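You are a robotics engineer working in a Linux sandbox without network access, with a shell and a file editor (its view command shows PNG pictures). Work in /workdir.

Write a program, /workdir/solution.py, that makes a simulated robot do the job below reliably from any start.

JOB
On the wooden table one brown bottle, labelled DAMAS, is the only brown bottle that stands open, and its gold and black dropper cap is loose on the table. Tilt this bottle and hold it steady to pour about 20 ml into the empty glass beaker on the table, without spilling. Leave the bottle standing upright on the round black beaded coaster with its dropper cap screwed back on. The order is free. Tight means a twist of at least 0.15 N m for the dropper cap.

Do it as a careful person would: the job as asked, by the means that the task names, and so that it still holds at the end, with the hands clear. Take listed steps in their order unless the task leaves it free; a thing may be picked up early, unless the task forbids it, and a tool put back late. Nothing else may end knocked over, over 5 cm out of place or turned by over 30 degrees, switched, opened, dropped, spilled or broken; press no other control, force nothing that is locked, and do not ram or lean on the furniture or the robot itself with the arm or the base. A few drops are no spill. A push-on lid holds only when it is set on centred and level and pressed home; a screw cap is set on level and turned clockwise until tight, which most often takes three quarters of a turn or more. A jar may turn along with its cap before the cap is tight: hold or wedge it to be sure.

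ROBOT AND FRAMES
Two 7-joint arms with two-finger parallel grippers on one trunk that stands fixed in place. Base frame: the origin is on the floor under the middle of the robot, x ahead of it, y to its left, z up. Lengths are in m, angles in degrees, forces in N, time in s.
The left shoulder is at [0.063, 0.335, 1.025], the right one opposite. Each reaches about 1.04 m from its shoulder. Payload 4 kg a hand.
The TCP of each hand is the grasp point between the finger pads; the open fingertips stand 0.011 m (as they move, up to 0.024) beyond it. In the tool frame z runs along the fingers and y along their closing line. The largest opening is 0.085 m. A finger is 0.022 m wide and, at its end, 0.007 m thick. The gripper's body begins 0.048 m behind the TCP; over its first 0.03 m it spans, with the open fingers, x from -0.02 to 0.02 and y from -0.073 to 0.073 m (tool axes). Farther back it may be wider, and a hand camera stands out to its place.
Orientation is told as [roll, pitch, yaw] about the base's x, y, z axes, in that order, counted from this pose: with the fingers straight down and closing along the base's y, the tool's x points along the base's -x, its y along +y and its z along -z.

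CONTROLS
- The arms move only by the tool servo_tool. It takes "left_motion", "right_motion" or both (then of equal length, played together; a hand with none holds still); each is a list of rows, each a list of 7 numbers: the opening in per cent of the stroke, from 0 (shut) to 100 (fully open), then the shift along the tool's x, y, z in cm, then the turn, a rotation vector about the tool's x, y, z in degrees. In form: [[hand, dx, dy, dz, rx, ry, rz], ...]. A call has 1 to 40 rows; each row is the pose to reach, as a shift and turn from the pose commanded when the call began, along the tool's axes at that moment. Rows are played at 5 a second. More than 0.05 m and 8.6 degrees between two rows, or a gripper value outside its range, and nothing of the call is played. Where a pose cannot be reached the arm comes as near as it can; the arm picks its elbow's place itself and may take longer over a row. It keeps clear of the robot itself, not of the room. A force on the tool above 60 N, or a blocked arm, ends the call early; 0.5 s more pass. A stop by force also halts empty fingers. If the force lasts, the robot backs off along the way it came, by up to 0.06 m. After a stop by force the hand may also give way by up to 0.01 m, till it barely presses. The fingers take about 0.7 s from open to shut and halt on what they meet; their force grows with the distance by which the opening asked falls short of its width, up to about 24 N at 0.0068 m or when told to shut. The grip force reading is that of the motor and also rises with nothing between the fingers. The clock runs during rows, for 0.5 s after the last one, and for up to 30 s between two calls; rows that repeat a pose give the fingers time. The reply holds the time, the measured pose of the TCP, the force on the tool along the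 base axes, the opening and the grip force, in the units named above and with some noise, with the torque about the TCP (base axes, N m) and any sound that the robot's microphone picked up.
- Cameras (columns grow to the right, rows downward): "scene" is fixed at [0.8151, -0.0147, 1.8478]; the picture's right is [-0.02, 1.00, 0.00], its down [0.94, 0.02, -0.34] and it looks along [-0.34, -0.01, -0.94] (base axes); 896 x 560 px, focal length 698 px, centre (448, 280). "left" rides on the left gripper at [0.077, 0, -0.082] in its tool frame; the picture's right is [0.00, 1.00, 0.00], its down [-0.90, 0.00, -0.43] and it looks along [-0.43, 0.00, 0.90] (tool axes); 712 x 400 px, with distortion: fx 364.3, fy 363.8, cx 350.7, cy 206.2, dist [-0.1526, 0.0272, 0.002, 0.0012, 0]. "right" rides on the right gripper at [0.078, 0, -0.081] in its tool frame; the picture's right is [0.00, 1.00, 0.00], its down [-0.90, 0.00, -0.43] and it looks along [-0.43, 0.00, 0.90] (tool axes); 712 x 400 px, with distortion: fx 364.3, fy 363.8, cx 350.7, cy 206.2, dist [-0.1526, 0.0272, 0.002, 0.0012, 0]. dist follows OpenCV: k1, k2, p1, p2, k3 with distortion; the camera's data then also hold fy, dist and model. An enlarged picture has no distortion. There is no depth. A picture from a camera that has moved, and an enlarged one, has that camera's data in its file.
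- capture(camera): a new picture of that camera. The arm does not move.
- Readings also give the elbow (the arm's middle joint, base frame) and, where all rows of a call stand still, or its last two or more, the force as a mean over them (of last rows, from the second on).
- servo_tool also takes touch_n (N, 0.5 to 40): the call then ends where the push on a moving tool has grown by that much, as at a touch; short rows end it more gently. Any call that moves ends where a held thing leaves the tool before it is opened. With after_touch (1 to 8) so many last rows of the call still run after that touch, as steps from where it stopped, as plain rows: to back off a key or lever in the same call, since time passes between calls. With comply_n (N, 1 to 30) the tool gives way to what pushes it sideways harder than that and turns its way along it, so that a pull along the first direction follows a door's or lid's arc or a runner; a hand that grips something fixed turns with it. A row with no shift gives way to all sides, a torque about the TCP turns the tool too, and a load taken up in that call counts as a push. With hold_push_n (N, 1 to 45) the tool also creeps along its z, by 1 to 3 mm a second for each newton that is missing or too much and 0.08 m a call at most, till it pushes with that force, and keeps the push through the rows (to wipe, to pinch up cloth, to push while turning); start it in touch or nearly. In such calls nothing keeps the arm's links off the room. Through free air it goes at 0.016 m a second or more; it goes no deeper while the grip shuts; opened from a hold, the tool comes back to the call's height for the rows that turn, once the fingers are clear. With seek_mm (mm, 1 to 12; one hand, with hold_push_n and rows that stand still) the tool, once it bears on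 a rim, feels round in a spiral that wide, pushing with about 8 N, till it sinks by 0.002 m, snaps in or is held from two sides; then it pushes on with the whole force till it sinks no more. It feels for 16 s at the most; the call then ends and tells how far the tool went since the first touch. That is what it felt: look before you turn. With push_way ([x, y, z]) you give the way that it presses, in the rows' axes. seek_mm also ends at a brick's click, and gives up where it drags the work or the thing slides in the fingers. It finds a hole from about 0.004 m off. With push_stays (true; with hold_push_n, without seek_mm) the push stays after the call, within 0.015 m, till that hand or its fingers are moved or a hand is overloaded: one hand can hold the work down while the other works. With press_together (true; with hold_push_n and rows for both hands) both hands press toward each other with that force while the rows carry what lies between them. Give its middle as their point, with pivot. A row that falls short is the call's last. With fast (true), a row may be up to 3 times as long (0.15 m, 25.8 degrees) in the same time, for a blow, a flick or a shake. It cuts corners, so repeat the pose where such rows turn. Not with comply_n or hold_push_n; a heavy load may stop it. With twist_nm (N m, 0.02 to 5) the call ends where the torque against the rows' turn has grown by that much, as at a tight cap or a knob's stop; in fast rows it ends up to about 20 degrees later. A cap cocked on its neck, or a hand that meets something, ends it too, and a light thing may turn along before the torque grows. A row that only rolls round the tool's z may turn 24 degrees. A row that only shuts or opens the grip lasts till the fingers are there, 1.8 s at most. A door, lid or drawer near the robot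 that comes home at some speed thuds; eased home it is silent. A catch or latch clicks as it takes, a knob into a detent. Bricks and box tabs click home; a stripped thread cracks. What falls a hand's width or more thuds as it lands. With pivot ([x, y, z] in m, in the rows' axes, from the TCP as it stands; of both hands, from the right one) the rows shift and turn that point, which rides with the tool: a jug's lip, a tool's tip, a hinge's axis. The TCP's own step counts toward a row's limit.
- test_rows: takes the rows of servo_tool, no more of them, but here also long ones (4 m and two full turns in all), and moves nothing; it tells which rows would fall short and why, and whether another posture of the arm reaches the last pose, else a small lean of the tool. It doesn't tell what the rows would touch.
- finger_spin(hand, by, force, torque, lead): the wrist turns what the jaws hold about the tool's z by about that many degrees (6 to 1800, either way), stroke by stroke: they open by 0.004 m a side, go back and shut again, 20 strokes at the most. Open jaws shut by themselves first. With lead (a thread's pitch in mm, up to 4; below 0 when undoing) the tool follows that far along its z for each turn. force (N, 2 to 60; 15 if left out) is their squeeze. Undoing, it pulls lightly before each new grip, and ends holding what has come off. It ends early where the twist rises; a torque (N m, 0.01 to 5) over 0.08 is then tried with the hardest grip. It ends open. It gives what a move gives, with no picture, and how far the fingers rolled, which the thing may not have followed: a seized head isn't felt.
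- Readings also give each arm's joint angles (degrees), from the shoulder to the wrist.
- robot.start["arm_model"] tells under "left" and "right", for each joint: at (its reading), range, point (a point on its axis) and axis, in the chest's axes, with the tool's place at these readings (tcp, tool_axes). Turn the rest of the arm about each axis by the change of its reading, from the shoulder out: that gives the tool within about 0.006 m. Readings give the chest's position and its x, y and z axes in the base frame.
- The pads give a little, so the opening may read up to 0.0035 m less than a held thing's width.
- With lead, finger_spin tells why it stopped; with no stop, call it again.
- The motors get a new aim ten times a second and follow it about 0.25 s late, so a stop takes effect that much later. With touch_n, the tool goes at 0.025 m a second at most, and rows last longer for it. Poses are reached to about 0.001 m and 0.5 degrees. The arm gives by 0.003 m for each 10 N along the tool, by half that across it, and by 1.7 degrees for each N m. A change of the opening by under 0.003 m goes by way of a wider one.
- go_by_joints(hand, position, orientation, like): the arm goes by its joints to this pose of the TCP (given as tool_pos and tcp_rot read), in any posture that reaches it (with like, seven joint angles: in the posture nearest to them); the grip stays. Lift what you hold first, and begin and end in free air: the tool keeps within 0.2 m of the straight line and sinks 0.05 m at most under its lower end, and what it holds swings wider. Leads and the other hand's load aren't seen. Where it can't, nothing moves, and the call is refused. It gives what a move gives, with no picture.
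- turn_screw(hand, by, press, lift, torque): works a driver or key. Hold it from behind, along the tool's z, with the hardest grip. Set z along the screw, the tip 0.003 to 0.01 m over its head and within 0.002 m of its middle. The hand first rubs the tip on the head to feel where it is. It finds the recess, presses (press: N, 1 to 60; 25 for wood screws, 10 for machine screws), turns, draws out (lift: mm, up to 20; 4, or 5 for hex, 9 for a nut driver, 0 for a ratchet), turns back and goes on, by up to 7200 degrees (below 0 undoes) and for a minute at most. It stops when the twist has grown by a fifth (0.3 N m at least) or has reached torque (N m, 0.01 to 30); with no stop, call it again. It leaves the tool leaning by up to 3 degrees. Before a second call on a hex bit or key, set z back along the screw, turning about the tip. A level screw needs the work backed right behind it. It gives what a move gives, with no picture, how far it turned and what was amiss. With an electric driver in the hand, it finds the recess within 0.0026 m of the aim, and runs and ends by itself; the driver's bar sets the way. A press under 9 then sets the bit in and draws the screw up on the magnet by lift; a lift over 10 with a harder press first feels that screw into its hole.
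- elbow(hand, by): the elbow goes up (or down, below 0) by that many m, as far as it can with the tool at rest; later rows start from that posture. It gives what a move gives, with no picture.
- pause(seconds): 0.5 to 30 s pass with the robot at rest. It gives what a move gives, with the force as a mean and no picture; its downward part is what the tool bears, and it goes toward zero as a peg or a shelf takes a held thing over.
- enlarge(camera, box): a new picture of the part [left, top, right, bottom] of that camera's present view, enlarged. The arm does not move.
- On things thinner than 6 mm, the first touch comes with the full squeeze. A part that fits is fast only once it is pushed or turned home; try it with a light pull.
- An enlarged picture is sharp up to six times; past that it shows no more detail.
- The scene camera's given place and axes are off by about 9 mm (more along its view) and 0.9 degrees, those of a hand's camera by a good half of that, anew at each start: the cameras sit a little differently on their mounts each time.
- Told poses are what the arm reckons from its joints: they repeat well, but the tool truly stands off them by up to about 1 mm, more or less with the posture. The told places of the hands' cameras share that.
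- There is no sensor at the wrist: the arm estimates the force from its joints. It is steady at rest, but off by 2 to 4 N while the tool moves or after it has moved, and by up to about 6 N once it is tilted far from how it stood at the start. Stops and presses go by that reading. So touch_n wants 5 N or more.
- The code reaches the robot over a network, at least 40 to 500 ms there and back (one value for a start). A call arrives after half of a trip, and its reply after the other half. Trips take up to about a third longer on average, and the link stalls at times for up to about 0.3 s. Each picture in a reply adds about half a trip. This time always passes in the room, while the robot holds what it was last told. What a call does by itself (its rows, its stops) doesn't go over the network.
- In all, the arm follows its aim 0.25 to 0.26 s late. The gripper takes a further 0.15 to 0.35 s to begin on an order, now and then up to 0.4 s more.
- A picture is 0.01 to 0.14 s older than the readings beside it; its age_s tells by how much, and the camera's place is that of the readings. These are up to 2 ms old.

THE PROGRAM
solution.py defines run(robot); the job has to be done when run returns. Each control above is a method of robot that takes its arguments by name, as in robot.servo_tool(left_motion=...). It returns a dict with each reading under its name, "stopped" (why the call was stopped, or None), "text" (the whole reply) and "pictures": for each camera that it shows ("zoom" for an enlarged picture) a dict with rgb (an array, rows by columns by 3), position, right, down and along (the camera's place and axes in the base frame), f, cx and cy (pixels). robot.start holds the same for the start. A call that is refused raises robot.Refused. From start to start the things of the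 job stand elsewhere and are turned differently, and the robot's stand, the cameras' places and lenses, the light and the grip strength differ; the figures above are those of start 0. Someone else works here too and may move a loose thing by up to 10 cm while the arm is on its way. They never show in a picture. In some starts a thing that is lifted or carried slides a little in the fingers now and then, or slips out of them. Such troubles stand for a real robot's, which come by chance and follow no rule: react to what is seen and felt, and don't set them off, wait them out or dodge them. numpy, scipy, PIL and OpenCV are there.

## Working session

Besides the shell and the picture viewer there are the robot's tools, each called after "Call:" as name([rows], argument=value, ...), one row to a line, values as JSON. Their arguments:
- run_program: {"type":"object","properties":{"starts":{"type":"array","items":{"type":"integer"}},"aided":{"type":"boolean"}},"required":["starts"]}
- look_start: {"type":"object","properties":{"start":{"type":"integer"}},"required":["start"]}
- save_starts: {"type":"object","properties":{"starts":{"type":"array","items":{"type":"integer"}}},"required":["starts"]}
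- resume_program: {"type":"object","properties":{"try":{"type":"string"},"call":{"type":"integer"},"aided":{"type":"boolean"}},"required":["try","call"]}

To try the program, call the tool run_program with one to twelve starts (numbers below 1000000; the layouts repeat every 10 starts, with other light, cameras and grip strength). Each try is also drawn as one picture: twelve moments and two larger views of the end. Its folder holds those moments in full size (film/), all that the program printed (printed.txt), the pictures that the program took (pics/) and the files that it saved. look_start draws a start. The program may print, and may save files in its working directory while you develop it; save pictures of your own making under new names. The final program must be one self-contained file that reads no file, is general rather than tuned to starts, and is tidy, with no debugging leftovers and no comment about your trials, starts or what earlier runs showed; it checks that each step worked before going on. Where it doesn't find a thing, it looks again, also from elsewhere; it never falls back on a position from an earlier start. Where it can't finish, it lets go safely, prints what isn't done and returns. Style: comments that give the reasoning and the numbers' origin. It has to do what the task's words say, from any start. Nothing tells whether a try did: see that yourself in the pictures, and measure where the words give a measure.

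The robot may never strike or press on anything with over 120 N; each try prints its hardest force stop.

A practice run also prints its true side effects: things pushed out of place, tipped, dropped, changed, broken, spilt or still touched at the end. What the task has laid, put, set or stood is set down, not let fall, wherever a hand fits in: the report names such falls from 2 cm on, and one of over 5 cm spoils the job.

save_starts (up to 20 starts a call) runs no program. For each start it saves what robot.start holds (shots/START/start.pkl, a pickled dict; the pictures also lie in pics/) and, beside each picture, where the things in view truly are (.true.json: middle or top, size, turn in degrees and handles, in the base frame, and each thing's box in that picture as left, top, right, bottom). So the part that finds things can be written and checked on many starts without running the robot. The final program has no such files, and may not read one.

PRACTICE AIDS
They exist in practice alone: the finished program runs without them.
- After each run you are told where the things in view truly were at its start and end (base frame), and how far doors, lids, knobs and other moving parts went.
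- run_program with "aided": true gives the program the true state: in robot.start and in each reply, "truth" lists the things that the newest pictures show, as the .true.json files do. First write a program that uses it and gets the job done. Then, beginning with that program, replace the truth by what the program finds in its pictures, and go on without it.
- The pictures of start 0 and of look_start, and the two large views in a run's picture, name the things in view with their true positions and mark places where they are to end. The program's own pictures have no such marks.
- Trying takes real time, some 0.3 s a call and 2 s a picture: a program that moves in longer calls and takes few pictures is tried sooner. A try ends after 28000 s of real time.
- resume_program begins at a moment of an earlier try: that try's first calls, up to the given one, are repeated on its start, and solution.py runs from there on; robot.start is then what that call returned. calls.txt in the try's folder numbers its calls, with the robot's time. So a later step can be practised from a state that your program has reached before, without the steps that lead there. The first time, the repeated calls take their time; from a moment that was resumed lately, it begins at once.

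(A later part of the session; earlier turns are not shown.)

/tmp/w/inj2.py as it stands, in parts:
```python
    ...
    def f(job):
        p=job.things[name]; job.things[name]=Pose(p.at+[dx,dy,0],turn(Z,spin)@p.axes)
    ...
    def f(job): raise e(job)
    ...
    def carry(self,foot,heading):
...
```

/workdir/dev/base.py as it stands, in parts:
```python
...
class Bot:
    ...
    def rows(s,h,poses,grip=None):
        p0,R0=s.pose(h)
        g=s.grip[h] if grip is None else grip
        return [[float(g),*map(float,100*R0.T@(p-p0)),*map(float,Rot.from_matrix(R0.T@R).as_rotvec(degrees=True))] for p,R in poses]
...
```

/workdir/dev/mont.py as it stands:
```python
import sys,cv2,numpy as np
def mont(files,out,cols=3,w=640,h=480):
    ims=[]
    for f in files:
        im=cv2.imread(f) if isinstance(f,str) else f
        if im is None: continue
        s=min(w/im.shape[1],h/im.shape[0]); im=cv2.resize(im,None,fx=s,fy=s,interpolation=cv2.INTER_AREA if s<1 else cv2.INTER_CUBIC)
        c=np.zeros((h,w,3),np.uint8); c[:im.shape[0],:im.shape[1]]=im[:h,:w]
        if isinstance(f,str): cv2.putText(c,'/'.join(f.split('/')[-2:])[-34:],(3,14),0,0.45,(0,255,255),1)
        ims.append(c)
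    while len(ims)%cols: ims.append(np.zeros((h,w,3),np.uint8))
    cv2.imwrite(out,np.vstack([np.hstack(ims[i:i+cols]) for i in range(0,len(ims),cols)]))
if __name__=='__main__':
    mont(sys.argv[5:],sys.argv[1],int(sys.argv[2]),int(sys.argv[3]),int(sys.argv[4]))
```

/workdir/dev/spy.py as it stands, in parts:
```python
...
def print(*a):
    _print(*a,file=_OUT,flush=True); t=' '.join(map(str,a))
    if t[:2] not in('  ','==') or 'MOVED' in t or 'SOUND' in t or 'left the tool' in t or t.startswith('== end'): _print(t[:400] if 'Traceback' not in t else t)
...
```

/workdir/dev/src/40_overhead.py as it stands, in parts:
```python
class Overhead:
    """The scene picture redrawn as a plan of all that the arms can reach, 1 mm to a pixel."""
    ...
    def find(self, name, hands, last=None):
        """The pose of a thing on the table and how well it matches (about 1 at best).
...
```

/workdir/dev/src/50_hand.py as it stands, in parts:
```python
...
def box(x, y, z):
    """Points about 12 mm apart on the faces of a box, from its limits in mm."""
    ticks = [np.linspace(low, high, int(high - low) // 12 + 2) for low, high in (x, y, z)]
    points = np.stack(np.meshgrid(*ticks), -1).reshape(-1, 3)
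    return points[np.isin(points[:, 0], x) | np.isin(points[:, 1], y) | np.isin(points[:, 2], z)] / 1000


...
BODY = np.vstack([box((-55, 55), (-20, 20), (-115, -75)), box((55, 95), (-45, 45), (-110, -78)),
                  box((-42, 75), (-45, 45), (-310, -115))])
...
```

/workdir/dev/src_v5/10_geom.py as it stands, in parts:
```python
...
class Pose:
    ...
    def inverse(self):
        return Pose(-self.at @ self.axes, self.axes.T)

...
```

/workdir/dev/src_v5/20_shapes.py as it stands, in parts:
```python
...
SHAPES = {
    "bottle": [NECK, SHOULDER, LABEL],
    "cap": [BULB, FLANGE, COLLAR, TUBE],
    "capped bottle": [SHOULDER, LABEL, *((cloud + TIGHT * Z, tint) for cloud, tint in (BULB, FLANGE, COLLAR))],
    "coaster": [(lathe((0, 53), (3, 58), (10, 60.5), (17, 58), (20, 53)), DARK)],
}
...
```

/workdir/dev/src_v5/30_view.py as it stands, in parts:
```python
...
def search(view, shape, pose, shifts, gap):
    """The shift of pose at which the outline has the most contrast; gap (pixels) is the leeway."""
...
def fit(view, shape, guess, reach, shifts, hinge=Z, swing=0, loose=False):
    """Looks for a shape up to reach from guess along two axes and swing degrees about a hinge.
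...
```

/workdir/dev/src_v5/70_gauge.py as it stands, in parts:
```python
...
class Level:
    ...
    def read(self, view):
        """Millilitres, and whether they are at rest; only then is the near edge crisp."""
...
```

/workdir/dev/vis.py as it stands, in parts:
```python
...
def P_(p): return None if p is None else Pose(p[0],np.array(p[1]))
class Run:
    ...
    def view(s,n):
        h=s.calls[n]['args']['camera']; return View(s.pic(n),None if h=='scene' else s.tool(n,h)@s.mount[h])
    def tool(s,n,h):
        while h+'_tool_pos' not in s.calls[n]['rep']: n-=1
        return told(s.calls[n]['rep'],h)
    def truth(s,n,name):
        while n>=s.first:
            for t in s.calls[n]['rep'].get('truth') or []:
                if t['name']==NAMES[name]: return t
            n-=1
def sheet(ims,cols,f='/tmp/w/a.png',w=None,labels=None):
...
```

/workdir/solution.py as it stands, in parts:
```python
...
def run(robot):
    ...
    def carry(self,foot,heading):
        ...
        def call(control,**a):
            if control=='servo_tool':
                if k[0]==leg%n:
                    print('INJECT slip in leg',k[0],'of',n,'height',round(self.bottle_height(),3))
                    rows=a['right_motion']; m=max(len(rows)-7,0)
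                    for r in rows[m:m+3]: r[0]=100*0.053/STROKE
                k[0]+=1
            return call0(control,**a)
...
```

```bash
cd /workdir; sed -n '/== park/,$p' runs/019_start88/spy.txt | sed 's/sup \[\[.*\]\] at/at/' | cut -c1-170; echo; sed -n '/== shelve/,$p' runs/019_start89/spy.txt | cut -c1-260
```

```text
== park_bottle after call 98, t=144, wall=613
  [99 144s] check_load right bottle True err [0.  0.  2.6] at [ 0.7142 -0.2821  1.0271] lean 0.2/1 cpu 0.16
  [103 157s] note {'cap': array([1.2, 2.4, 1.1]), 'coaster': array([1. , 3. , 1.1])}
  [105 160s] check_load right bottle True err [-0.1  0.1  2.4] at [ 0.71   -0.2437  1.0219] lean 0.2/1 cpu 0.17
  [107 162s] check_load right bottle True err [-0.2 -0.1  1.8] at [ 0.7048 -0.206   1.0213] lean 0.1/1 cpu 0.16
  [109 165s] check_load right bottle True err [-0.5  0.5  2. ] at [ 0.7006 -0.1688  1.0215] lean 0.4/1 cpu 0.16
  [111 167s] check_load right bottle True err [-0.4 -0.   1.7] at [ 0.6955 -0.1301  1.0212] lean 0.1/1 cpu 0.17
  [113 170s] check_load right bottle True err [0.2 0.3 2.4] at [ 0.6913 -0.0914  0.9769] lean 0.3/2 cpu 0.17
INJECT slip in leg 5 of 14 height 0.035
  [115 173s] check_load right bottle True err [-0.7 -0.2  1. ] at [ 0.6803 -0.0574  0.9615] lean 0.2/3 cpu 0.16
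  [117 175s] check_load right bottle True err [-1.4 -0.1  1.4] at [ 0.6825 -0.0162  0.9769] lean 0.1/3 cpu 0.16
  [119 177s] check_load right bottle True err [-1.5 -0.1  2. ] at [0.6772 0.022  0.9765] lean 0.2/3 cpu 0.15
  [121 180s] check_load right bottle True err [-0.6 -0.8  1.2] at [0.6725 0.0602 0.9917] lean 0.1/3 cpu 0.15
  [123 182s] check_load right bottle True err [-1.2 -0.4  1.7] at [0.6689 0.0976 0.9912] lean 0.1/3 cpu 0.16
  [125 184s] check_load right bottle True err [-0.9 -1.   2.2] at [0.6632 0.1361 0.9917] lean 0.1/3 cpu 0.16
  [127 187s] check_load right bottle True err [-0.6 -0.7  1.3] at [0.659  0.1744 0.9918] lean 0.3/2 cpu 0.15
  [129 189s] check_load right bottle True err [-0.4 -1.   1.7] at [0.6548 0.2119 0.9762] lean 0.3/3 cpu 0.14
  [131 191s] check_load right bottle True err [-1.  -1.1  1.5] at [0.6497 0.2498 0.977 ] lean 0.2/3 cpu 0.15
   stop 133 stopped in row 20 (right hand): the force on the tool change 
  [137 202s] sight right bottle True err [-0.3 -0.1  2.1] at [0.6527 0.2529 0.9416]  cpu 0.13
== fit_cap after call 139, t=207, wall=819
  [142 211s] sight left cap True err [1.7 1.  1.1] at [0.6909 0.111  0.9561]  cpu 0.70
  [144 214s] sight left cap True err [0.9 1.2 1.1] at [0.6901 0.1112 0.9561]  cpu 0.92
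  [157 237s] hanging_cap (array([0.3, 0.9, 0.5]), np.float64(0.3)) 0
  [161 242s] sight right bottle True err [-0.9 -0.5  2.1] at [0.6521 0.2525 0.9416]  cpu 0.11
  [163 244s] sight right bottle True err [-0.9 -0.7  2.1] at [0.6521 0.2523 0.9416]  cpu 0.15
  [166 248s] check_load right bottle True err [-1.2 -0.5  1.1] at [0.6518 0.2525 0.9416] lean 0.0/0 cpu 0.16
  [167 248s] sight left bottle True err [-0.3  1.9  1.1] at [0.6527 0.2549 0.9416]  cpu 0.13
  [171 256s] tube_offset [-0.5  0.4  0. ] [-1.  1. 52.]
  [172 256s] tube_offset [-0.1 -0.1  0. ] [-1.  1. 52.]
  [181 273s] hanging_cap (array([0.7, 0.8, 0.1]), np.float64(0.6)) 0
  [185 278s] sight right bottle True err [-0.8 -0.1  2.1] at [0.6522 0.2549 0.9416]  cpu 0.12
  [187 280s] sight right bottle True err [0.  0.4 2.1] at [0.653  0.2554 0.9416]  cpu 0.16
  [190 284s] check_load right bottle True err [-0.2  0.5  2.1] at [0.6528 0.2555 0.9416] lean 0.0/0 cpu 0.18
  [191 284s] sight left bottle True err [-0.   1.7  2.1] at [0.653  0.2567 0.9416]  cpu 0.14
  [195 292s] tube_offset [-1.   0.8  0. ] [-1.  1. 53.]
  [196 292s] tube_offset [ 0.3  0.5 -0. ] [-1.  1. 53.]
  [198 294s] tube_offset [-0.2  0.1  0. ] [ 0.  1. 53.]
  [199 294s] tube_offset [ 0.1  0.2 -0. ] [ 0.  1. 53.]
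  [208 311s] hanging_cap (array([0.6, 0.9, 0.7]), np.float64(0.6)) 1
  [212 316s] sight right bottle True err [-0.5 -0.7  2.1] at [0.6525 0.2543 0.9416]  cpu 0.11
  [214 318s] sight right bottle True err [-0.  -0.   2.1] at [0.653  0.255  0.9416]  cpu 0.15
  [217 323s] check_load right bottle True err [-0.4 -0.5  2.1] at [0.6536 0.2545 0.9416] lean 0.0/0 cpu 0.16
  [218 323s] sight left bottle True err [0.1 1.5 2.1] at [0.6541 0.2565 0.9416]  cpu 0.15
  [222 330s] tube_offset [-2.2  1.6  0. ] [-2.  2. 54.]
  [223 330s] tube_offset [ 0.4  0.6 -0. ] [-2.  2. 54.]
  [225 332s] tube_offset [ 0.3 -0.2 -0. ] [ 0. -1. 54.]
  [226 332s] tube_offset [-0.3 -0.4  0. ] [ 0. -1. 54.]
  [235 348s] hanging_cap (array([0.4, 0.7, 0.2]), np.float64(0.1)) 0
  [239 353s] sight right bottle True err [-1.  -0.8  2.1] at [0.653  0.2542 0.9416]  cpu 0.11
  [241 355s] sight right bottle True err [-0.7 -0.7  2.1] at [0.6533 0.2543 0.9416]  cpu 0.15
  [244 360s] check_load right bottle True err [-0.8 -0.6  2.1] at [0.6532 0.2544 0.9416] lean 0.0/0 cpu 0.17
  [245 360s] sight left bottle True err [-0.1  1.4  2.1] at [0.6539 0.2564 0.9416]  cpu 0.14
  [249 367s] tube_offset [-1.5  1.1  0. ] [-2.  1. 53.]
  [250 367s] tube_offset [ 0.1  0.2 -0. ] [-2.  1. 54.]
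  [252 369s] tube_offset [ 0.4 -0.3 -0. ] [ 0. -1. 54.]
  [253 369s] tube_offset [-0.3 -0.5  0. ] [ 0. -1. 54.]
Not done: setting the cap on, screwing it tight, standing the bottle on the coaster. The reason: the cap doesn't go onto the neck.
== end after call 267, t=399, wall=1365, began 23:36:33

== shelve_bottle after call 85, t=191, wall=436
  [89 197s] note {'coaster': array([ 0. ,  3. , -0.5]), 'beaker': 'missing'}
  [91 200s] check_load right capped bottle True err [ 0.6 -0.7 -0. ] sup [[0.59, 0.53, 0.59, 0.54, 0.14], [0.59, 0.53, 0.59, 0.54, 0.14], [0.59, 0.53, 0.6, 0.54, 0.14]] at [0.6405 0.2503 0.9755] lean 0.0/0 cpu 0.27
  [93 202s] check_load right capped bottle True err [ 0.9 -1.1 -0.2] sup [[0.57, 0.54, 0.6, 0.56, 0.09], [0.56, 0.54, 0.6, 0.55, 0.09], [0.57, 0.54, 0.6, 0.56, 0.09]] at [0.6438 0.2118 0.9743] lean 0.2/0 cpu 0.24
  [95 205s] check_load right capped bottle True err [-0.3 -0.7  0.4] sup [[0.6, 0.53, 0.58, 0.56, 0.07], [0.59, 0.53, 0.6, 0.56, 0.07], [0.59, 0.55, 0.6, 0.56, 0.07]] at [0.6478 0.1737 0.9749] lean 0.3/0 cpu 0.24
  [97 208s] check_load right capped bottle True err [ 0.  -0.5 -0.3] sup [[0.59, 0.55, 0.57, 0.53, 0.02], [0.59, 0.55, 0.57, 0.53, 0.02], [0.59, 0.55, 0.57, 0.53, 0.02]] at [0.6521 0.1341 0.9752] lean 0.3/0 cpu 0.25
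  [99 210s] check_load right capped bottle True err [ 0.2 -0.3  0.4] sup [[0.6, 0.54, 0.53, 0.56, 0.01], [0.6, 0.54, 0.53, 0.56, 0.01], [0.6, 0.54, 0.53, 0.56, 0.01]] at [0.6541 0.0957 0.9749] lean 0.2/0 cpu 0.25
  [101 213s] check_load right capped bottle True err [-0.  -1.2  0.5] sup [[0.59, 0.54, 0.48, 0.55, 0.07], [0.58, 0.54, 0.47, 0.56, 0.05], [0.58, 0.54, 0.48, 0.55, 0.06]] at [0.6591 0.0579 0.975 ] lean 0.1/0 cpu 0.25
  [103 215s] check_load right capped bottle True err [-0.  -0.7 -0. ] sup [[0.58, 0.53, 0.48, 0.51, 0.03], [0.58, 0.52, 0.45, 0.51, 0.03], [0.58, 0.52, 0.47, 0.51, 0.03]] at [0.662  0.0183 0.9755] lean 0.0/0 cpu 0.25
  [105 218s] check_load right capped bottle True err [-0.2 -0.9  0.3] sup [[0.58, 0.53, 0.47, 0.54, 0.01], [0.59, 0.53, 0.47, 0.54, 0.02], [0.6, 0.53, 0.47, 0.54, 0.01]] at [ 0.6657 -0.0189  0.9748] lean 0.1/0 cpu 0.23
INJECT slip in leg 7 of 9 height 0.035
  [107 221s] check_load right capped bottle False err [-13.3 -13.8  16.8] sup [[0.02, 0.1, 0.18, 0.13, 0.09], [0.15, 0.2, 0.02, 0.1, 0.31], [0.09, 0.15, 0.0, 0.3, 0.21]] at [ 0.6691 -0.0582  0.9773] lean 0.7/23 cpu 0.22
Trying again, as the capped bottle has slipped in the right hand.
  [108 221s] check_load right capped bottle False err [-13.3 -13.8  16.8] sup [[0.01, 0.1, 0.18, 0.14, 0.11], [0.16, 0.23, 0.02, 0.1, 0.33], [0.07, 0.14, 0.0, 0.3, 0.21]] at [ 0.6691 -0.0582  0.9773] lean 0.7/23 cpu 0.21
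   stop 112 stopped in row 5 (right hand): the force on the tool changed 
   stop 114 stopped in row 7 (right hand): the force on the tool changed 
Trying again, as the capped bottle has slipped in the right hand.
  [116 239s] check_load right capped bottle True err [20.5 25.6 -9. ] sup [[0.0, 0.04, 0.32, 0.06, 0.16], [0.09, 0.18, 0.17, 0.06, 0.1], [0.06, 0.1, 0.63, 0.02, 0.53]] at [0.6732 0.2966 0.9325] lean 0.3/30 cpu 0.23
   stop 117 stopped in row 6 (right hand): the force on the tool changed 
   stop 119 stopped in row 6 (right hand): the force on the tool changed 
== shelve_bottle after call 122, t=250, wall=579
  [125 253s] note {'coaster': array([-1. ,  1. , -0.5]), 'beaker': 'missing'}
  [128 257s] sight right capped bottle False err [ -2.3 -19.9  40.5] sup [[0.02, 0.11, 0.0, 0.07, 0.07], [0.06, 0.15, 0.06, 0.0, 0.17], [0.06, 0.15, 0.03, 0.13, 0.07]] at [0.6727 0.2961 0.94  ]  cpu 0.14
  [130 259s] note {'capped bottle': 'missing'}
  [134 270s] note {'capped bottle': array([ 80. , 114. ,  40.5])}
  [136 273s] sight right capped bottle False err [ 80.  114.   40.5] sup [[0.08, 0.14, 0.02, 0.15, 0.14], [0.15, 0.12, 0.03, 0.1, 0.06], [0.09, 0.04, 0.02, 0.23, 0.28]] at [0.755 0.43  0.94 ]  cpu 0.16
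  [138 275s] note {'capped bottle': 'missing'}
  [142 280s] note {'capped bottle': 'missing'}
  [146 285s] note {'capped bottle': 'missing'}
Not done: standing the bottle on the coaster. The reason: can't find the capped bottle.
== end after call 146, t=285, wall=638, began 23:38:17
```

```bash
cd /workdir; cat > /tmp/w/q20.py <<'EOF'
exec(open('/workdir/dev/vis.py').read())
for d in ['019_start88']+[x[5:] for x in sorted(glob.glob('runs/01[689]_*'))]:
    R=Run(d); st={e['step']:e['n'] for e in R.events if e['name']=='@step'}
    if 'fit_cap' not in st: continue
    for n in sorted(R.calls):
        e=R.calls[n]
        if n>st['fit_cap'] and e['name']=='servo_tool' and 'touch_n' in e['args'] and len(e['args'].get('left_motion',[]))==18:
            m=n-1
            while 'left_tool_pos' not in R.calls[m]['rep']: m-=1
            a,b=R.calls[m]['rep'],e['rep']; t=R.truth(n,'cap'); bo=R.truth(n,'bottle'); t0=R.truth(m,'cap')
            print(d,n,'sank %.1f'%(1000*(a['left_tool_pos'][2]-b['left_tool_pos'][2])),'F',a['left_wrist_force'],b['left_wrist_force'],'w',a['left_width'],b['left_width'],'cap',np.round(1000*(np.array(t0['centre'])-bo['centre'])),np.round(1000*(np.array(t['centre'])-bo['centre'])),t0['tilt'],t['tilt'],(b['stopped'] or '-')[:18],'dt %.1f'%(b['time_s']-a['time_s']))
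EOF
python3 /tmp/w/q20.py | awk 'NR<=4 || !/019_start88/'
```

```text
019_start88 173 sank 29.0 F [-0.5, -2.6, -5.2] [0.3, -2.1, 5.8] w 0.0293 0.0293 cap [ 0.  0. 53.] [ 0.  0. 24.] 0 0 - dt 4.5
019_start88 200 sank 28.7 F [-2.3, -1.9, -5.4] [-0.4, -1.3, 5.7] w 0.0293 0.0293 cap [ 0.  1. 52.] [ 0.  0. 24.] 0 0 - dt 4.5
019_start88 227 sank 29.5 F [0.5, -2.0, -3.2] [1.6, -1.0, 6.0] w 0.0285 0.0285 cap [ 0. -1. 53.] [ 0.  0. 24.] 0 0 - dt 4.5
019_start88 254 sank 29.2 F [0.9, -0.1, -6.1] [-0.2, 0.1, 4.5] w 0.0285 0.028 cap [ 0.  0. 53.] [ 0.  0. 24.] 1 0 - dt 4.5
016_start44 126 sank 29.0 F [1.5, 0.8, -0.3] [1.2, -0.1, 0.3] w 0.0292 0.0292 cap [ 0.  0. 52.] [ 0.  0. 24.] 0 0 stopped in row 18  dt 5.1
016_start45 158 sank 28.4 F [1.5, 1.7, 1.6] [1.2, 0.6, 2.3] w 0.0292 0.0292 cap [ 1. -1. 52.] [ 0.  0. 24.] 0 0 stopped in row 18  dt 4.6
016_start46 119 sank 27.9 F [1.7, 0.1, 3.0] [1.5, -1.4, 2.8] w 0.0279 0.0279 cap [ 0. -1. 51.] [ 0.  0. 24.] 0 0 stopped in row 17  dt 4.7
016_start47 132 sank 28.9 F [0.7, 2.2, -3.5] [2.4, 1.1, -0.7] w 0.029 0.029 cap [ 0. -1. 52.] [ 0.  0. 24.] 0 0 stopped in row 18  dt 4.8
016_start48 128 sank 28.7 F [-1.4, -4.1, -0.9] [-2.3, -4.5, 0.4] w 0.0291 0.0291 cap [ 0.  0. 52.] [ 0.  0. 24.] 0 0 stopped in row 18  dt 6.1
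016_start49 160 sank 27.4 F [1.1, -2.2, -0.6] [0.2, -3.2, 0.4] w 0.028 0.028 cap [ 0.  0. 51.] [ 0.  0. 24.] 1 0 stopped in row 18  dt 4.7
016_start50 121 sank 29.4 F [-0.1, -2.7, -1.6] [-0.4, -3.5, 0.2] w 0.0279 0.0279 cap [ 0.  1. 53.] [ 0.  0. 24.] 0 0 stopped in row 18  dt 5.0
016_start51 124 sank 27.8 F [-0.2, -1.3, -1.6] [-0.2, 0.3, -1.8] w 0.0292 0.0292 cap [ 0.  0. 51.] [ 0.  0. 24.] 0 0 stopped in row 18  dt 6.2
016_start52 144 sank 27.6 F [-0.8, -0.2, 1.8] [-0.2, -0.7, 2.7] w 0.0293 0.0293 cap [ 0.  0. 51.] [ 0.  0. 24.] 0 0 stopped in row 18  dt 4.7
016_start53 140 sank 29.8 F [-1.2, 0.3, -2.2] [-0.2, 3.6, -2.8] w 0.0282 0.0282 cap [ 1.  0. 53.] [ 0.  0. 24.] 1 0 stopped in row 18  dt 5.1
016_start54 180 sank 27.8 F [0.3, 2.7, -3.1] [0.3, 2.8, -3.3] w 0.0275 0.0275 cap [ 0.  1. 51.] [ 0.  0. 24.] 1 0 stopped in row 18  dt 5.5
016_start55 162 sank 27.4 F [-3.9, -1.0, -1.1] [-5.3, -2.0, 1.9] w 0.0292 0.0292 cap [ 1.  0. 52.] [ 0.  0. 24.] 0 0 stopped in row 18  dt 4.6
018_start60 164 sank 29.4 F [0.6, -3.3, -1.0] [2.6, -2.5, 0.0] w 0.0276 0.0276 cap [ 0.  0. 53.] [ 0.  0. 24.] 0 0 stopped in row 18  dt 5.0
018_start65 85 sank 29.3 F [1.4, -1.7, 3.8] [0.9, -1.8, 5.2] w 0.028 0.028 cap [-1.  1. 53.] [ 0.  1. 24.] 0 0 stopped in row 18  dt 4.5
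018_start69 117 sank 28.8 F [0.2, 0.7, 0.4] [-0.8, -0.8, 0.8] w 0.028 0.028 cap [ 0. -1. 53.] [ 0.  0. 24.] 0 0 stopped in row 18  dt 4.8
018_start70 167 sank 28.8 F [-1.3, 0.6, 1.5] [0.9, 1.0, 0.7] w 0.0281 0.0281 cap [ 0.  0. 52.] [ 0.  0. 24.] 1 0 stopped in row 18  dt 4.4
018_start71 248 sank 27.6 F [0.7, 0.2, -0.6] [-1.2, 0.2, 1.9] w 0.0281 0.0281 cap [ 0. -1. 51.] [ 0.  0. 24.] 0 0 stopped in row 18  dt 4.9
018_start72 205 sank 29.2 F [0.1, 0.6, 1.0] [2.9, 0.2, 3.0] w 0.0289 0.0289 cap [ 1.  0. 54.] [ 0.  0. 24.] 0 0 stopped in row 18  dt 4.3
018_start73 105 sank 28.5 F [-1.5, 1.3, 1.1] [-0.9, 1.5, 0.7] w 0.0281 0.0281 cap [-1.  1. 52.] [ 0.  0. 24.] 2 0 stopped in row 18  dt 4.5
018_start74 109 sank 27.9 F [-0.6, -1.1, 0.4] [-1.3, -1.1, 1.8] w 0.0276 0.0276 cap [ 0.  0. 54.] [ 1.  0. 27.] 2 2 stopped in row 18  dt 5.3
018_start75 83 sank 29.1 F [-1.4, 1.6, -0.3] [-1.6, 1.2, -0.9] w 0.0281 0.0281 cap [-1.  0. 53.] [ 0. -1. 24.] 3 1 stopped in row 18  dt 5.2
018_start77 66 sank 29.4 F [-0.4, -1.4, 0.3] [-0.6, -2.4, 1.5] w 0.0293 0.0293 cap [ 0.  0. 53.] [ 0.  0. 24.] 0 0 stopped in row 18  dt 6.4
018_start78 64 sank 29.3 F [2.2, -2.0, -1.1] [2.0, -2.3, 7.0] w 0.0291 0.0291 cap [ 1.  0. 52.] [ 0.  0. 24.] 0 0 - dt 4.3
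018_start78 91 sank 28.8 F [1.5, -2.3, -0.3] [1.9, -3.3, 0.5] w 0.0291 0.0291 cap [ 0.  0. 52.] [ 0.  0. 24.] 0 0 stopped in row 18  dt 4.6
018_start79 117 sank 26.7 F [0.9, 0.4, 1.4] [-0.2, 0.9, 2.5] w 0.0281 0.0281 cap [ 0.  0. 51.] [ 0.  0. 24.] 0 0 stopped in row 17  dt 4.5
019_start83 106 sank 29.3 F [-2.4, -0.3, -0.2] [-0.2, 0.3, -0.5] w 0.028 0.028 cap [ 0.  0. 53.] [ 0.  0. 24.] 0 0 stopped in row 18  dt 4.7
019_start84 98 sank 28.6 F [-1.4, 2.6, 0.4] [-1.6, 0.9, 1.6] w 0.0285 0.0285 cap [-1.  0. 53.] [ 0.  0. 24.] 0 0 stopped in row 18  dt 4.8
019_start85 68 sank 30.1 F [2.0, -3.0, -0.6] [2.6, -2.6, 0.1] w 0.0292 0.0292 cap [ 0.  0. 53.] [ 0.  0. 24.] 0 0 stopped in row 18  dt 4.6
019_start86 72 sank 29.6 F [0.6, -0.2, 1.0] [2.2, -0.7, 0.6] w 0.0276 0.0276 cap [ 0.  0. 53.] [ 0.  0. 24.] 0 0 stopped in row 18  dt 4.6
019_start87 79 sank 27.8 F [-1.2, 1.3, 1.5] [2.0, 0.1, 3.4] w 0.0293 0.0293 cap [ 1.  0. 51.] [ 0.  0. 24.] 0 0 stopped in row 18  dt 4.9
019_start89 77 sank 28.6 F [0.7, -2.9, 3.5] [2.9, -1.9, 4.5] w 0.0293 0.0293 cap [ 0.  0. 52.] [ 0.  0. 24.] 0 0 stopped in row 18  dt 4.8
```

```bash
cd /workdir; cat > /tmp/w/q21.py <<'EOF'
exec(open('/workdir/dev/vis.py').read())
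ims=[];lab=[]
for d,ns in(('019_start89',(105,107,116)),('019_start86',None),('019_start87',None),('019_start85',None),('019_start81',None),('019_start83',None),('018_start60',(178,))):
    R=Run(d)
    if ns is None:
        L=open(R.dir+'spy.txt').read().split('\n'); i=[k for k,l in enumerate(L) if 'INJECT slip' in l][0]
        print(d); print('\n'.join(x[:230] for x in L[i:i+7]))
        ns=[int([l for l in L[i:] if 'check_load' in l][0].split('[')[1].split()[0])]
    for n in ns:
        v=R.view(n); ims.append(v.rgb.astype(np.uint8)[...,::-1]); t=R.truth(n,'bottle'); c=R.truth(n,'cap'); T=R.tool(n,'right')
        m=n
        while 'right_width' not in R.calls[m]['rep']: m-=1
        lab.append(f"{d[-2:]} {n} t{t['tilt']} w{R.calls[m]['rep']['right_width']}")
        print(d,n,'centre in tool',np.round(1000*T.inverse().carry(t['centre'])),'cap',np.round(1000*T.inverse().carry(c['centre'])))
sheet(ims,3,labels=lab)
EOF
python3 /tmp/w/q21.py
```

```text
019_start89 105 centre in tool [ 1. -0.  5.] cap [22. -0.  3.]
019_start89 107 centre in tool [-14.  -1.  25.] cap [ 6. -1. 31.]
019_start89 116 centre in tool [-14.  -1.  29.] cap [ 6. -1. 37.]
019_start86
INJECT slip in leg 7 of 9 height 0.035
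  [102 204s] check_load right capped bottle False err [-11.2 -17.8  34.2] sup [[0.09, 0.11, 0.06, 0.05, 0.07], [0.18, 0.19, 0.08, 0.06, 0.17], [0.36, 0.14, 0.09, 0.03, 0.22]] at [ 0.6077 -0.0252  0.9767] lean 0.6/11 cpu 0.21
Trying again, as the capped bottle has slipped in the right hand.
  [103 204s] check_load right capped bottle False err [-11.2 -17.8  34.2] sup [[0.08, 0.11, 0.08, 0.04, 0.07], [0.15, 0.23, 0.08, 0.06, 0.17], [0.36, 0.16, 0.09, 0.05, 0.22]] at [ 0.6077 -0.0252  0.9767] lean 0.6/11 cpu 0.23
   stop 106 stopped in row 15 (right hand): the force on the tool change 
   stop 108 stopped in row 6 (right hand): the force on the tool changed 
== shelve_bottle after call 111, t=221, wall=522
019_start86 102 centre in tool [-31.  -6.  28.] cap [-10.  -2.  24.]
019_start87
INJECT slip in leg 8 of 9 height 0.035
  [111 229s] check_load right capped bottle True err [-3.6 -4.  -2.1] sup [[0.12, 0.18, 0.06, 0.04, 0.15], [0.34, 0.25, 0.2, 0.16, 0.26], [0.34, 0.22, 0.3, 0.16, 0.26]] at [ 0.6763 -0.0891  0.9554] lean 0.1/9 cpu 0.20
Trying again, as the capped bottle has slipped in the right hand.
  [112 229s] check_load right capped bottle True err [-3.6 -4.  -2.1] sup [[0.27, 0.12, 0.17, 0.12, 0.52], [0.27, 0.12, 0.17, 0.12, 0.52], [0.26, 0.12, 0.17, 0.12, 0.5]] at [ 0.6763 -0.0891  0.9554] lean 0.1/9 cpu 0.22
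   stop 116 stopped in row 15 (right hand): the force on the tool change 
   stop 118 stopped in row 6 (right hand): the force on the tool changed 
== shelve_bottle after call 121, t=253, wall=590
019_start87 111 centre in tool [-16.  -0.   7.] cap [5. 0. 2.]
019_start85
INJECT slip in leg 7 of 10 height 0.035
  [98 210s] check_load right capped bottle False err [ 1.3 -4.9 33.2] sup [[0.07, 0.13, 0.16, 0.11, 0.16], [0.16, 0.15, 0.18, 0.01, 0.05], [0.13, 0.25, 0.06, 0.09, 0.09]] at [ 0.6654 -0.0489  0.9757] lean 0.1/10 cpu 0.20
Trying again, as the capped bottle has slipped in the right hand.
  [99 210s] check_load right capped bottle False err [ 1.3 -4.9 33.2] sup [[0.07, 0.09, 0.15, 0.11, 0.18], [0.16, 0.13, 0.16, 0.01, 0.06], [0.14, 0.27, 0.05, 0.06, 0.08]] at [ 0.6654 -0.0489  0.9757] lean 0.1/10 cpu 0.20
   stop 102 stopped in row 17 (right hand): the force on the tool change 
   stop 104 stopped in row 6 (right hand): the force on the tool changed 
== shelve_bottle after call 107, t=228, wall=546
019_start85 98 centre in tool [-31.  -5.   8.] cap [-11.  -2.   6.]
019_start81
INJECT slip in leg 4 of 10 height 0.05
  [29 61s] check_load right bottle True err [-3.5 -6.5 15.9] sup [[0.09, 0.07, 0.1], [0.12, 0.26, 0.28], [0.14, 0.31, 0.3]] at [ 0.7348 -0.0112  0.9584] lean 0.4/11 cpu 0.17
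  [31 63s] check_load right bottle True err [ 3.6 -3.4 -4. ] sup [[0.12, 0.29, 0.25], [0.19, 0.37, 0.38], [0.17, 0.38, 0.38]] at [ 0.7575 -0.0477  0.9525] lean 0.4/7 cpu 0.15
Trying again, as the bottle has slipped in the right hand.
  [32 63s] check_load right bottle True err [ 3.6 -4.4 -4. ] sup [[0.2, 0.41, 0.36], [0.19, 0.4, 0.35], [0.19, 0.41, 0.36]] at [ 0.7575 -0.0477  0.9525] lean 0.4/7 cpu 0.14
   stop 36 stopped in row 15 (right hand): the force on the tool change 
   stop 38 stopped in row 5 (right hand): the force on the tool changed 
019_start81 29 centre in tool [-37.  -6.  12.] cap [ -97. -129.  -15.]
019_start83
INJECT slip in leg 1 of 7 height 0.05
Trying again, as the bottle has slipped in the right hand.
  [24 48s] check_load right bottle False err [-3.7  0.5 54. ] sup [[0.01, 0.05, 0.08], [0.26, 0.09, 0.13], [0.15, 0.19, 0.16]] at [0.7222 0.1078 0.9945] lean 0.8/0 cpu 0.18
   stop 27 stopped in row 8 (right hand): the force on the tool changed 
   stop 29 stopped in row 6 (right hand): the force on the tool changed 
== park_bottle after call 32, t=62, wall=143
  [35 64s] sight right bottle True err [-1.   2.   0.7] sup [[0.62, 0.83, 0.64], [0.62, 0.84, 0.64], [0.62, 0.84, 0.64]] at [0.77   0.053  0.9402]  cpu 0.12
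019_start83 24 centre in tool [-56.   2.  17.] cap [-114.  -35.   -5.]
018_start60 178 centre in tool [-33.  -1.  13.] cap [-13.  -1.  10.]
```

View /tmp/w/a.png

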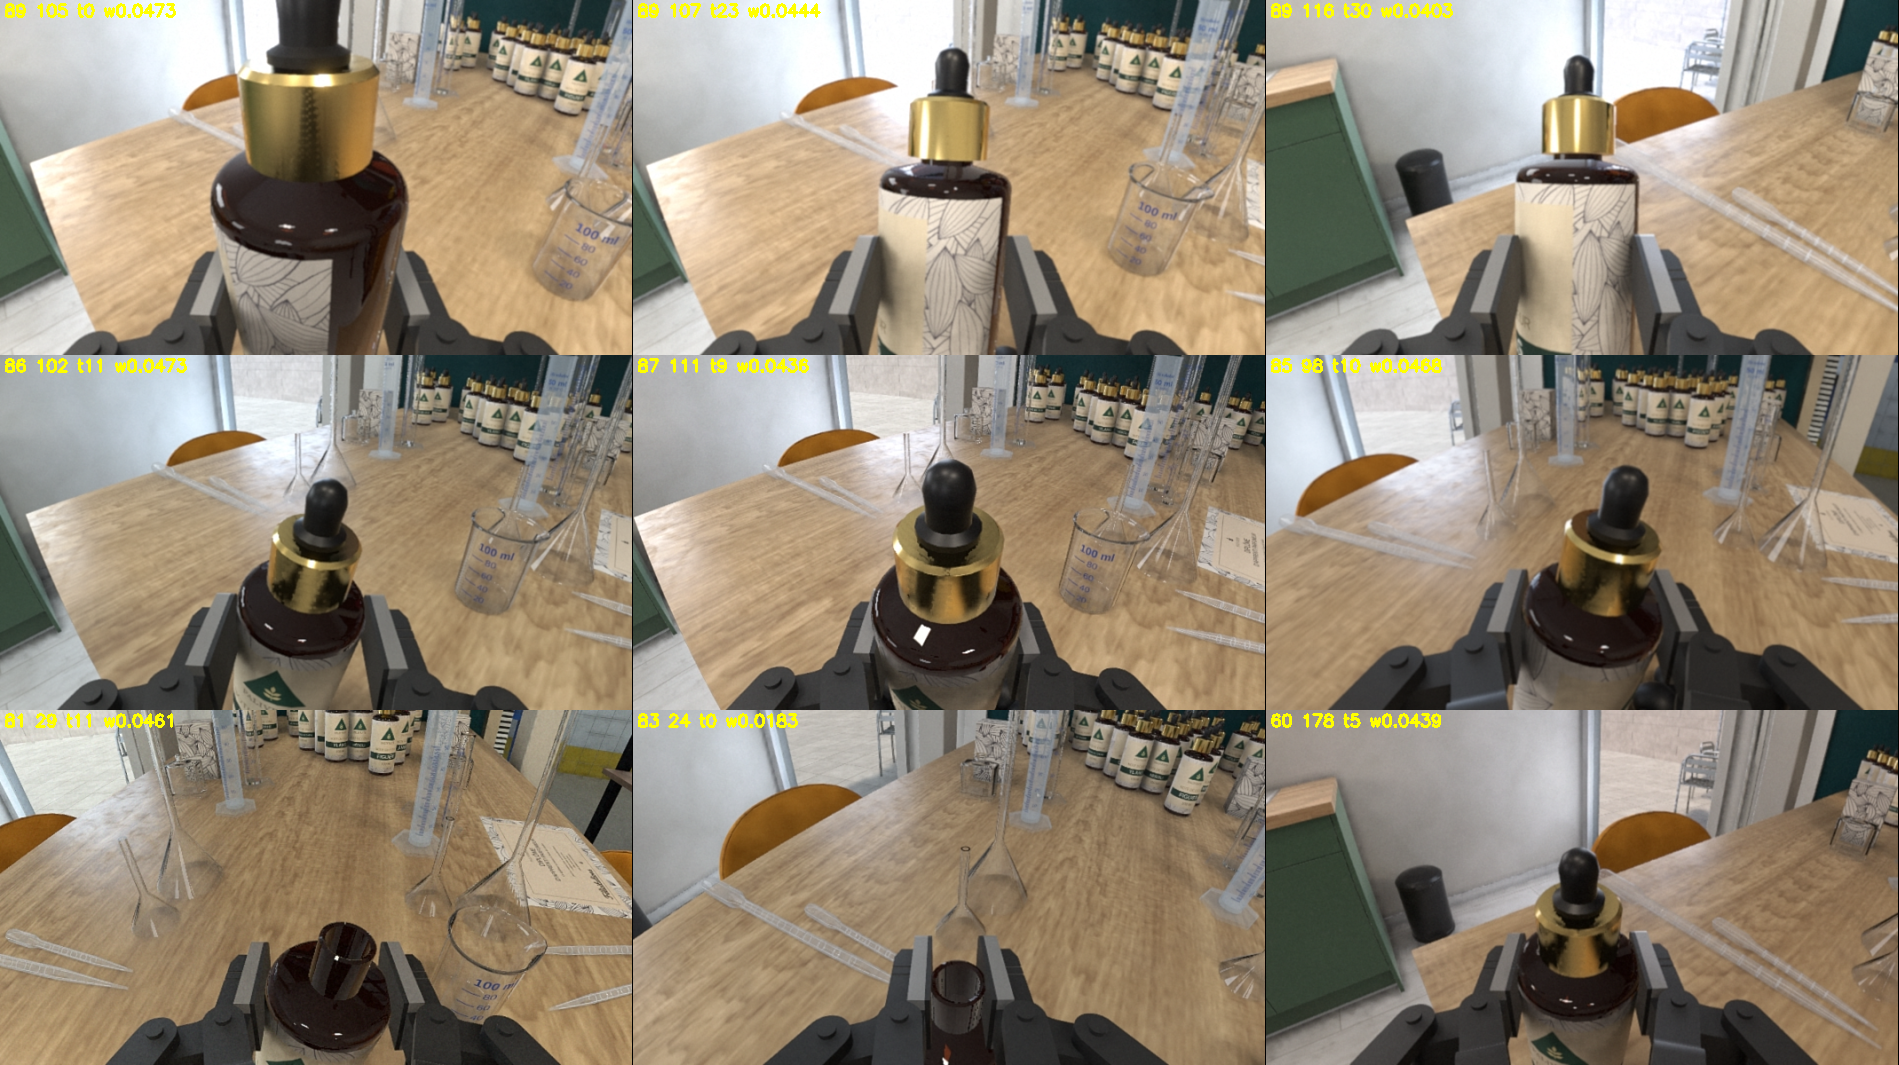

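```bash
cd /workdir; cat > /tmp/w/q22.py <<'EOF'
import glob,re,ast,pickle,numpy as np,collections
np.set_printoptions(precision=3,suppress=True,linewidth=200)
S=collections.defaultdict(list); rows=collections.defaultdict(list)
for d in sorted(glob.glob('runs/01[5-9]_*')):
    step=''
    for l in open(d+'/spy.txt'):
        if l.startswith('== '): step=l.split()[1]
        m=re.search(r'\] (sight|check_load) (\w+) ([a-z ]+?) (True|False) err \[(.*?)\] sup (\[\[.*\]\]) at',l)
        if m:
            e=np.abs(np.array(m[5].split(),float)).max(); sup=[np.mean(s) for s in ast.literal_eval(m[6])][:3]
            t=re.search(r'lean [\d.]+/(\d+)',l); t=int(t[1]) if t else 0
            S[(m[1],m[2],m[3],step,'good' if e<5 and (t<8 or t>60) else 'BAD')].append((round(max(sup),2),round(e,1),d[5:]))
        m=re.search(r'stop \d+ stopped in row (\d+) \((\w+)',l)
        if m: rows[(step,m[2])].append(int(m[1]))
for k,v in sorted(S.items()):
    v=sorted(v); print(k,len(v),[(a,b,c[-2:]) for a,b,c in (v[:4] if k[-1]=='good' else v[-6:])].__repr__().replace('np.float64',''),'median',v[len(v)//2][0])
for k,v in rows.items(): print(k,sorted(collections.Counter(v).items()))
EOF
python3 /tmp/w/q22.py
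```

```text
('check_load', 'left', 'cap', 'fit_cap', 'good') 14 [((0.29), (0.8), '39'), ((0.31), (0.9), '40'), ((0.32), (0.6), '28'), ((0.32), (1.3), '24')] median 0.34
('check_load', 'right', 'bottle', 'fit_cap', 'good') 65 [((0.54), (1.0), '49'), ((0.54), (1.2), '69'), ((0.56), (0.2), '44'), ((0.56), (0.7), '84')] median 0.59
('check_load', 'right', 'bottle', 'park_bottle', 'BAD') 7 [((0.17), (54.0), '83'), ((0.22), (40.8), '35'), ((0.28), (11.9), '75'), ((0.31), (3.6), '70'), ((0.31), (23.1), '35'), ((0.33), (5.2), '41')] median 0.28
('check_load', 'right', 'bottle', 'park_bottle', 'good') 240 [((0.33), (1.5), '84'), ((0.35), (1.6), '60'), ((0.35), (2.0), '72'), ((0.35), (2.6), '74')] median 0.47
('check_load', 'right', 'bottle', 'pour', 'BAD') 3 [((0.2), (33.7), '80'), ((0.21), (4.8), '80'), ((0.25), (15.9), '81')] median 0.21
('check_load', 'right', 'bottle', 'pour', 'good') 188 [((0.29), (2.4), '60'), ((0.3), (2.0), '60'), ((0.3), (2.3), '60'), ((0.3), (2.6), '70')] median 0.47
('check_load', 'right', 'capped bottle', 'shelve_bottle', 'BAD') 13 [((0.2), (34.9), '84'), ((0.24), (4.0), '87'), ((0.26), (4.0), '87'), ((0.27), (25.6), '89'), ((0.35), (6.0), '75'), ((0.36), (5.2), '65')] median 0.2
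('check_load', 'right', 'capped bottle', 'shelve_bottle', 'good') 171 [((0.29), (2.2), '72'), ((0.3), (0.8), '86'), ((0.3), (1.8), '71'), ((0.3), (3.0), '74')] median 0.41
('sight', 'left', 'bottle', 'fit_cap', 'good') 65 [((0.42), (0.9), '67'), ((0.48), (3.2), '65'), ((0.5), (0.5), '85'), ((0.5), (2.6), '45')] median 0.6
('sight', 'left', 'cap', 'fit_cap', 'BAD') 7 [((0.16), (75.9), '60'), ((0.16), (83.0), '69'), ((0.17), (83.0), '69'), ((0.18), (69.3), '60'), ((0.2), (68.0), '70'), ((0.21), (27.2), '69')] median 0.17
('sight', 'left', 'cap', 'fit_cap', 'good') 110 [((0.34), (4.7), '34'), ((0.5), (1.7), '83'), ((0.5), (1.7), '83'), ((0.52), (0.3), '71')] median 0.62
('sight', 'left', 'coaster', 'shelve_bottle', 'good') 61 [((0.34), (1.5), '52'), ((0.34), (1.9), '68'), ((0.35), (1.4), '61'), ((0.36), (0.2), '73')] median 0.43
('sight', 'right', 'bottle', 'fit_cap', 'good') 132 [((0.4), (3.6), '24'), ((0.44), (2.4), '41'), ((0.52), (1.4), '89'), ((0.52), (4.1), '24')] median 0.72
('sight', 'right', 'bottle', 'park_bottle', 'good') 144 [((0.37), (1.9), '41'), ((0.46), (2.8), '24'), ((0.48), (2.1), '24'), ((0.51), (0.8), '38')] median 0.67
('sight', 'right', 'bottle', 'pour', 'good') 62 [((0.57), (1.8), '60'), ((0.58), (0.4), '81'), ((0.58), (0.4), '81'), ((0.58), (1.5), '48')] median 0.65
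('sight', 'right', 'capped bottle', 'shelve_bottle', 'BAD') 6 [((0.09), (40.5), '89'), ((0.13), (114.0), '89'), ((0.17), (518.6), '60'), ((0.2), (518.6), '60'), ((0.2), (518.6), '60'), ((0.21), (518.6), '60')] median 0.2
('sight', 'right', 'capped bottle', 'shelve_bottle', 'good') 57 [((0.21), (4.3), '53'), ((0.21), (4.5), '48'), ((0.23), (2.5), '50'), ((0.27), (4.1), '44')] median 0.5
('park_bottle', 'right') [(4, 1), (5, 2), (6, 3), (7, 2), (8, 1), (9, 3), (13, 5), (14, 1), (16, 5), (17, 20), (18, 18), (19, 11), (20, 1)]
('fit_cap', 'left') [(3, 3), (5, 1), (6, 5), (11, 1), (17, 4), (18, 45)]
('shelve_bottle', 'right') [(5, 1), (6, 15), (7, 4), (8, 3), (15, 5), (16, 9), (17, 12), (18, 8), (19, 3), (20, 2)]
('pour', 'right') [(5, 1), (6, 7), (7, 2), (9, 1), (10, 1), (11, 1), (14, 2), (15, 1)]
('fit_cap', 'right') [(6, 4), (7, 2)]
```

```bash
cd /workdir; cat > /tmp/w/q23.py <<'EOF'
exec(open('/workdir/dev/vis.py').read())
import re,collections
from multiprocessing import Pool
def one(d):
    R=Run(d[5:]); o=collections.defaultdict(list); tag=d[5:]
    s=open(d+'/spy.txt').read()
    o['collar']=[(float(x),tag) for x in re.findall(r'collar_height ([\d.]+)',s)]
    o['moved']=[(1,tag) for x in re.findall(r'MOVED',s)]
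    sc=[n for n,e in R.calls.items() if e['name']=='capture' and e['args']['camera']=='scene']
    plan=Overhead(R.view(sc[0]),0.94); hands=np.vstack([R.tool(0,h).carry(np.vstack([BODY,box((-20,20),(-73,73),(-90,24))])) for h in('left','right')])
    for nm in('bottle','beaker','coaster','cap'): o['match '+nm].append((round(plan.find(nm,hands)[1],2),tag))
    ev=[e for e in R.events if e['name']=='@check_load' and e['truth'] and e['truth']['tilt']>60 and e['ok']]
    for e in ev[::4]:
        n=e['n']; v=R.view(n); T=R.tool(n,'right'); p=T@P_(e['before']['hands']['right']['load'])
        o['tilted support'].append((round(fit(v,SHAPES['bottle'],p,0.003,T.axes.T[[0,2]],loose=True)[1].mean(),2),tag))
    ev=[e for e in R.events if e['name'] in('@check_load','@sight')]
    for n,e in R.calls.items():
        if e['name']=='servo_tool' and 'touch_n' in e['args'] and e['rep']['stopped']:
            h='right' if 'right_motion' in e['args'] else 'left'; rows=len(e['args'][h+'_motion'])
            if h=='right' and rows==20:
                st=[x for x in ev if x['n']<n][-1]['after']; z=(R.tool(n,h)@P_(st['hands'][h]['load'])).at[2]-st['table']
                o['stand '+st['hands'][h]['holds']].append((round(1000*z,1),tag))
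    return o
A=collections.defaultdict(list)
with Pool(2) as P:
    for o in P.map(one,sorted(glob.glob('runs/01[5-9]_*'))):
        for k,v in o.items(): A[k]+=v
for k,v in A.items():
    v=sorted(v); f=lambda v:' '.join(f'{a}@{b[-2:]}' for a,b in v)
    if v: print(k,len(v),f(v[:5]),'|',v[len(v)//2][0],'|',f(v[-5:]))
EOF
python3 /tmp/w/q23.py
```

```text
collar 49 120.0@60 120.1@24 120.1@63 120.1@64 120.1@68 | 120.4 | 120.8@47 120.8@65 120.8@65 120.9@49 120.9@71
moved 7 1@49 1@52 1@60 1@61 1@60 | 1 | 1@60 1@61 1@60 1@70 1@71
match bottle 56 0.7@79 0.79@36 0.83@69 0.83@69 0.84@86 | 0.94 | 0.97@80 0.97@87 0.98@42 0.98@54 0.99@64
match beaker 56 0.33@85 0.36@36 0.36@65 0.36@65 0.36@75 | 0.63 | 0.77@69 0.77@69 0.78@79 0.81@50 0.81@68
match coaster 56 0.97@41 0.98@61 0.98@66 0.98@69 0.98@69 | 1.0 | 1.0@82 1.0@84 1.0@85 1.0@87 1.0@88
match cap 56 0.68@79 0.73@60 0.73@60 0.74@34 0.74@69 | 0.82 | 0.86@36 0.86@40 0.86@45 0.86@70 0.9@86
stand bottle 55 -1.9@41 -0.7@83 -0.4@50 -0.3@65 -0.3@82 | 0.2 | 1.1@54 1.7@24 1.7@60 1.8@72 3.2@70
tilted support 97 0.17@60 0.3@60 0.3@70 0.32@49 0.32@72 | 0.46 | 0.53@80 0.55@71 0.55@81 0.56@51 0.59@81
stand capped bottle 36 6.6@44 6.6@49 6.7@87 6.8@46 6.8@67 | 7.1 | 8.3@74 8.3@75 9.0@65 9.1@70 19.6@89
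```

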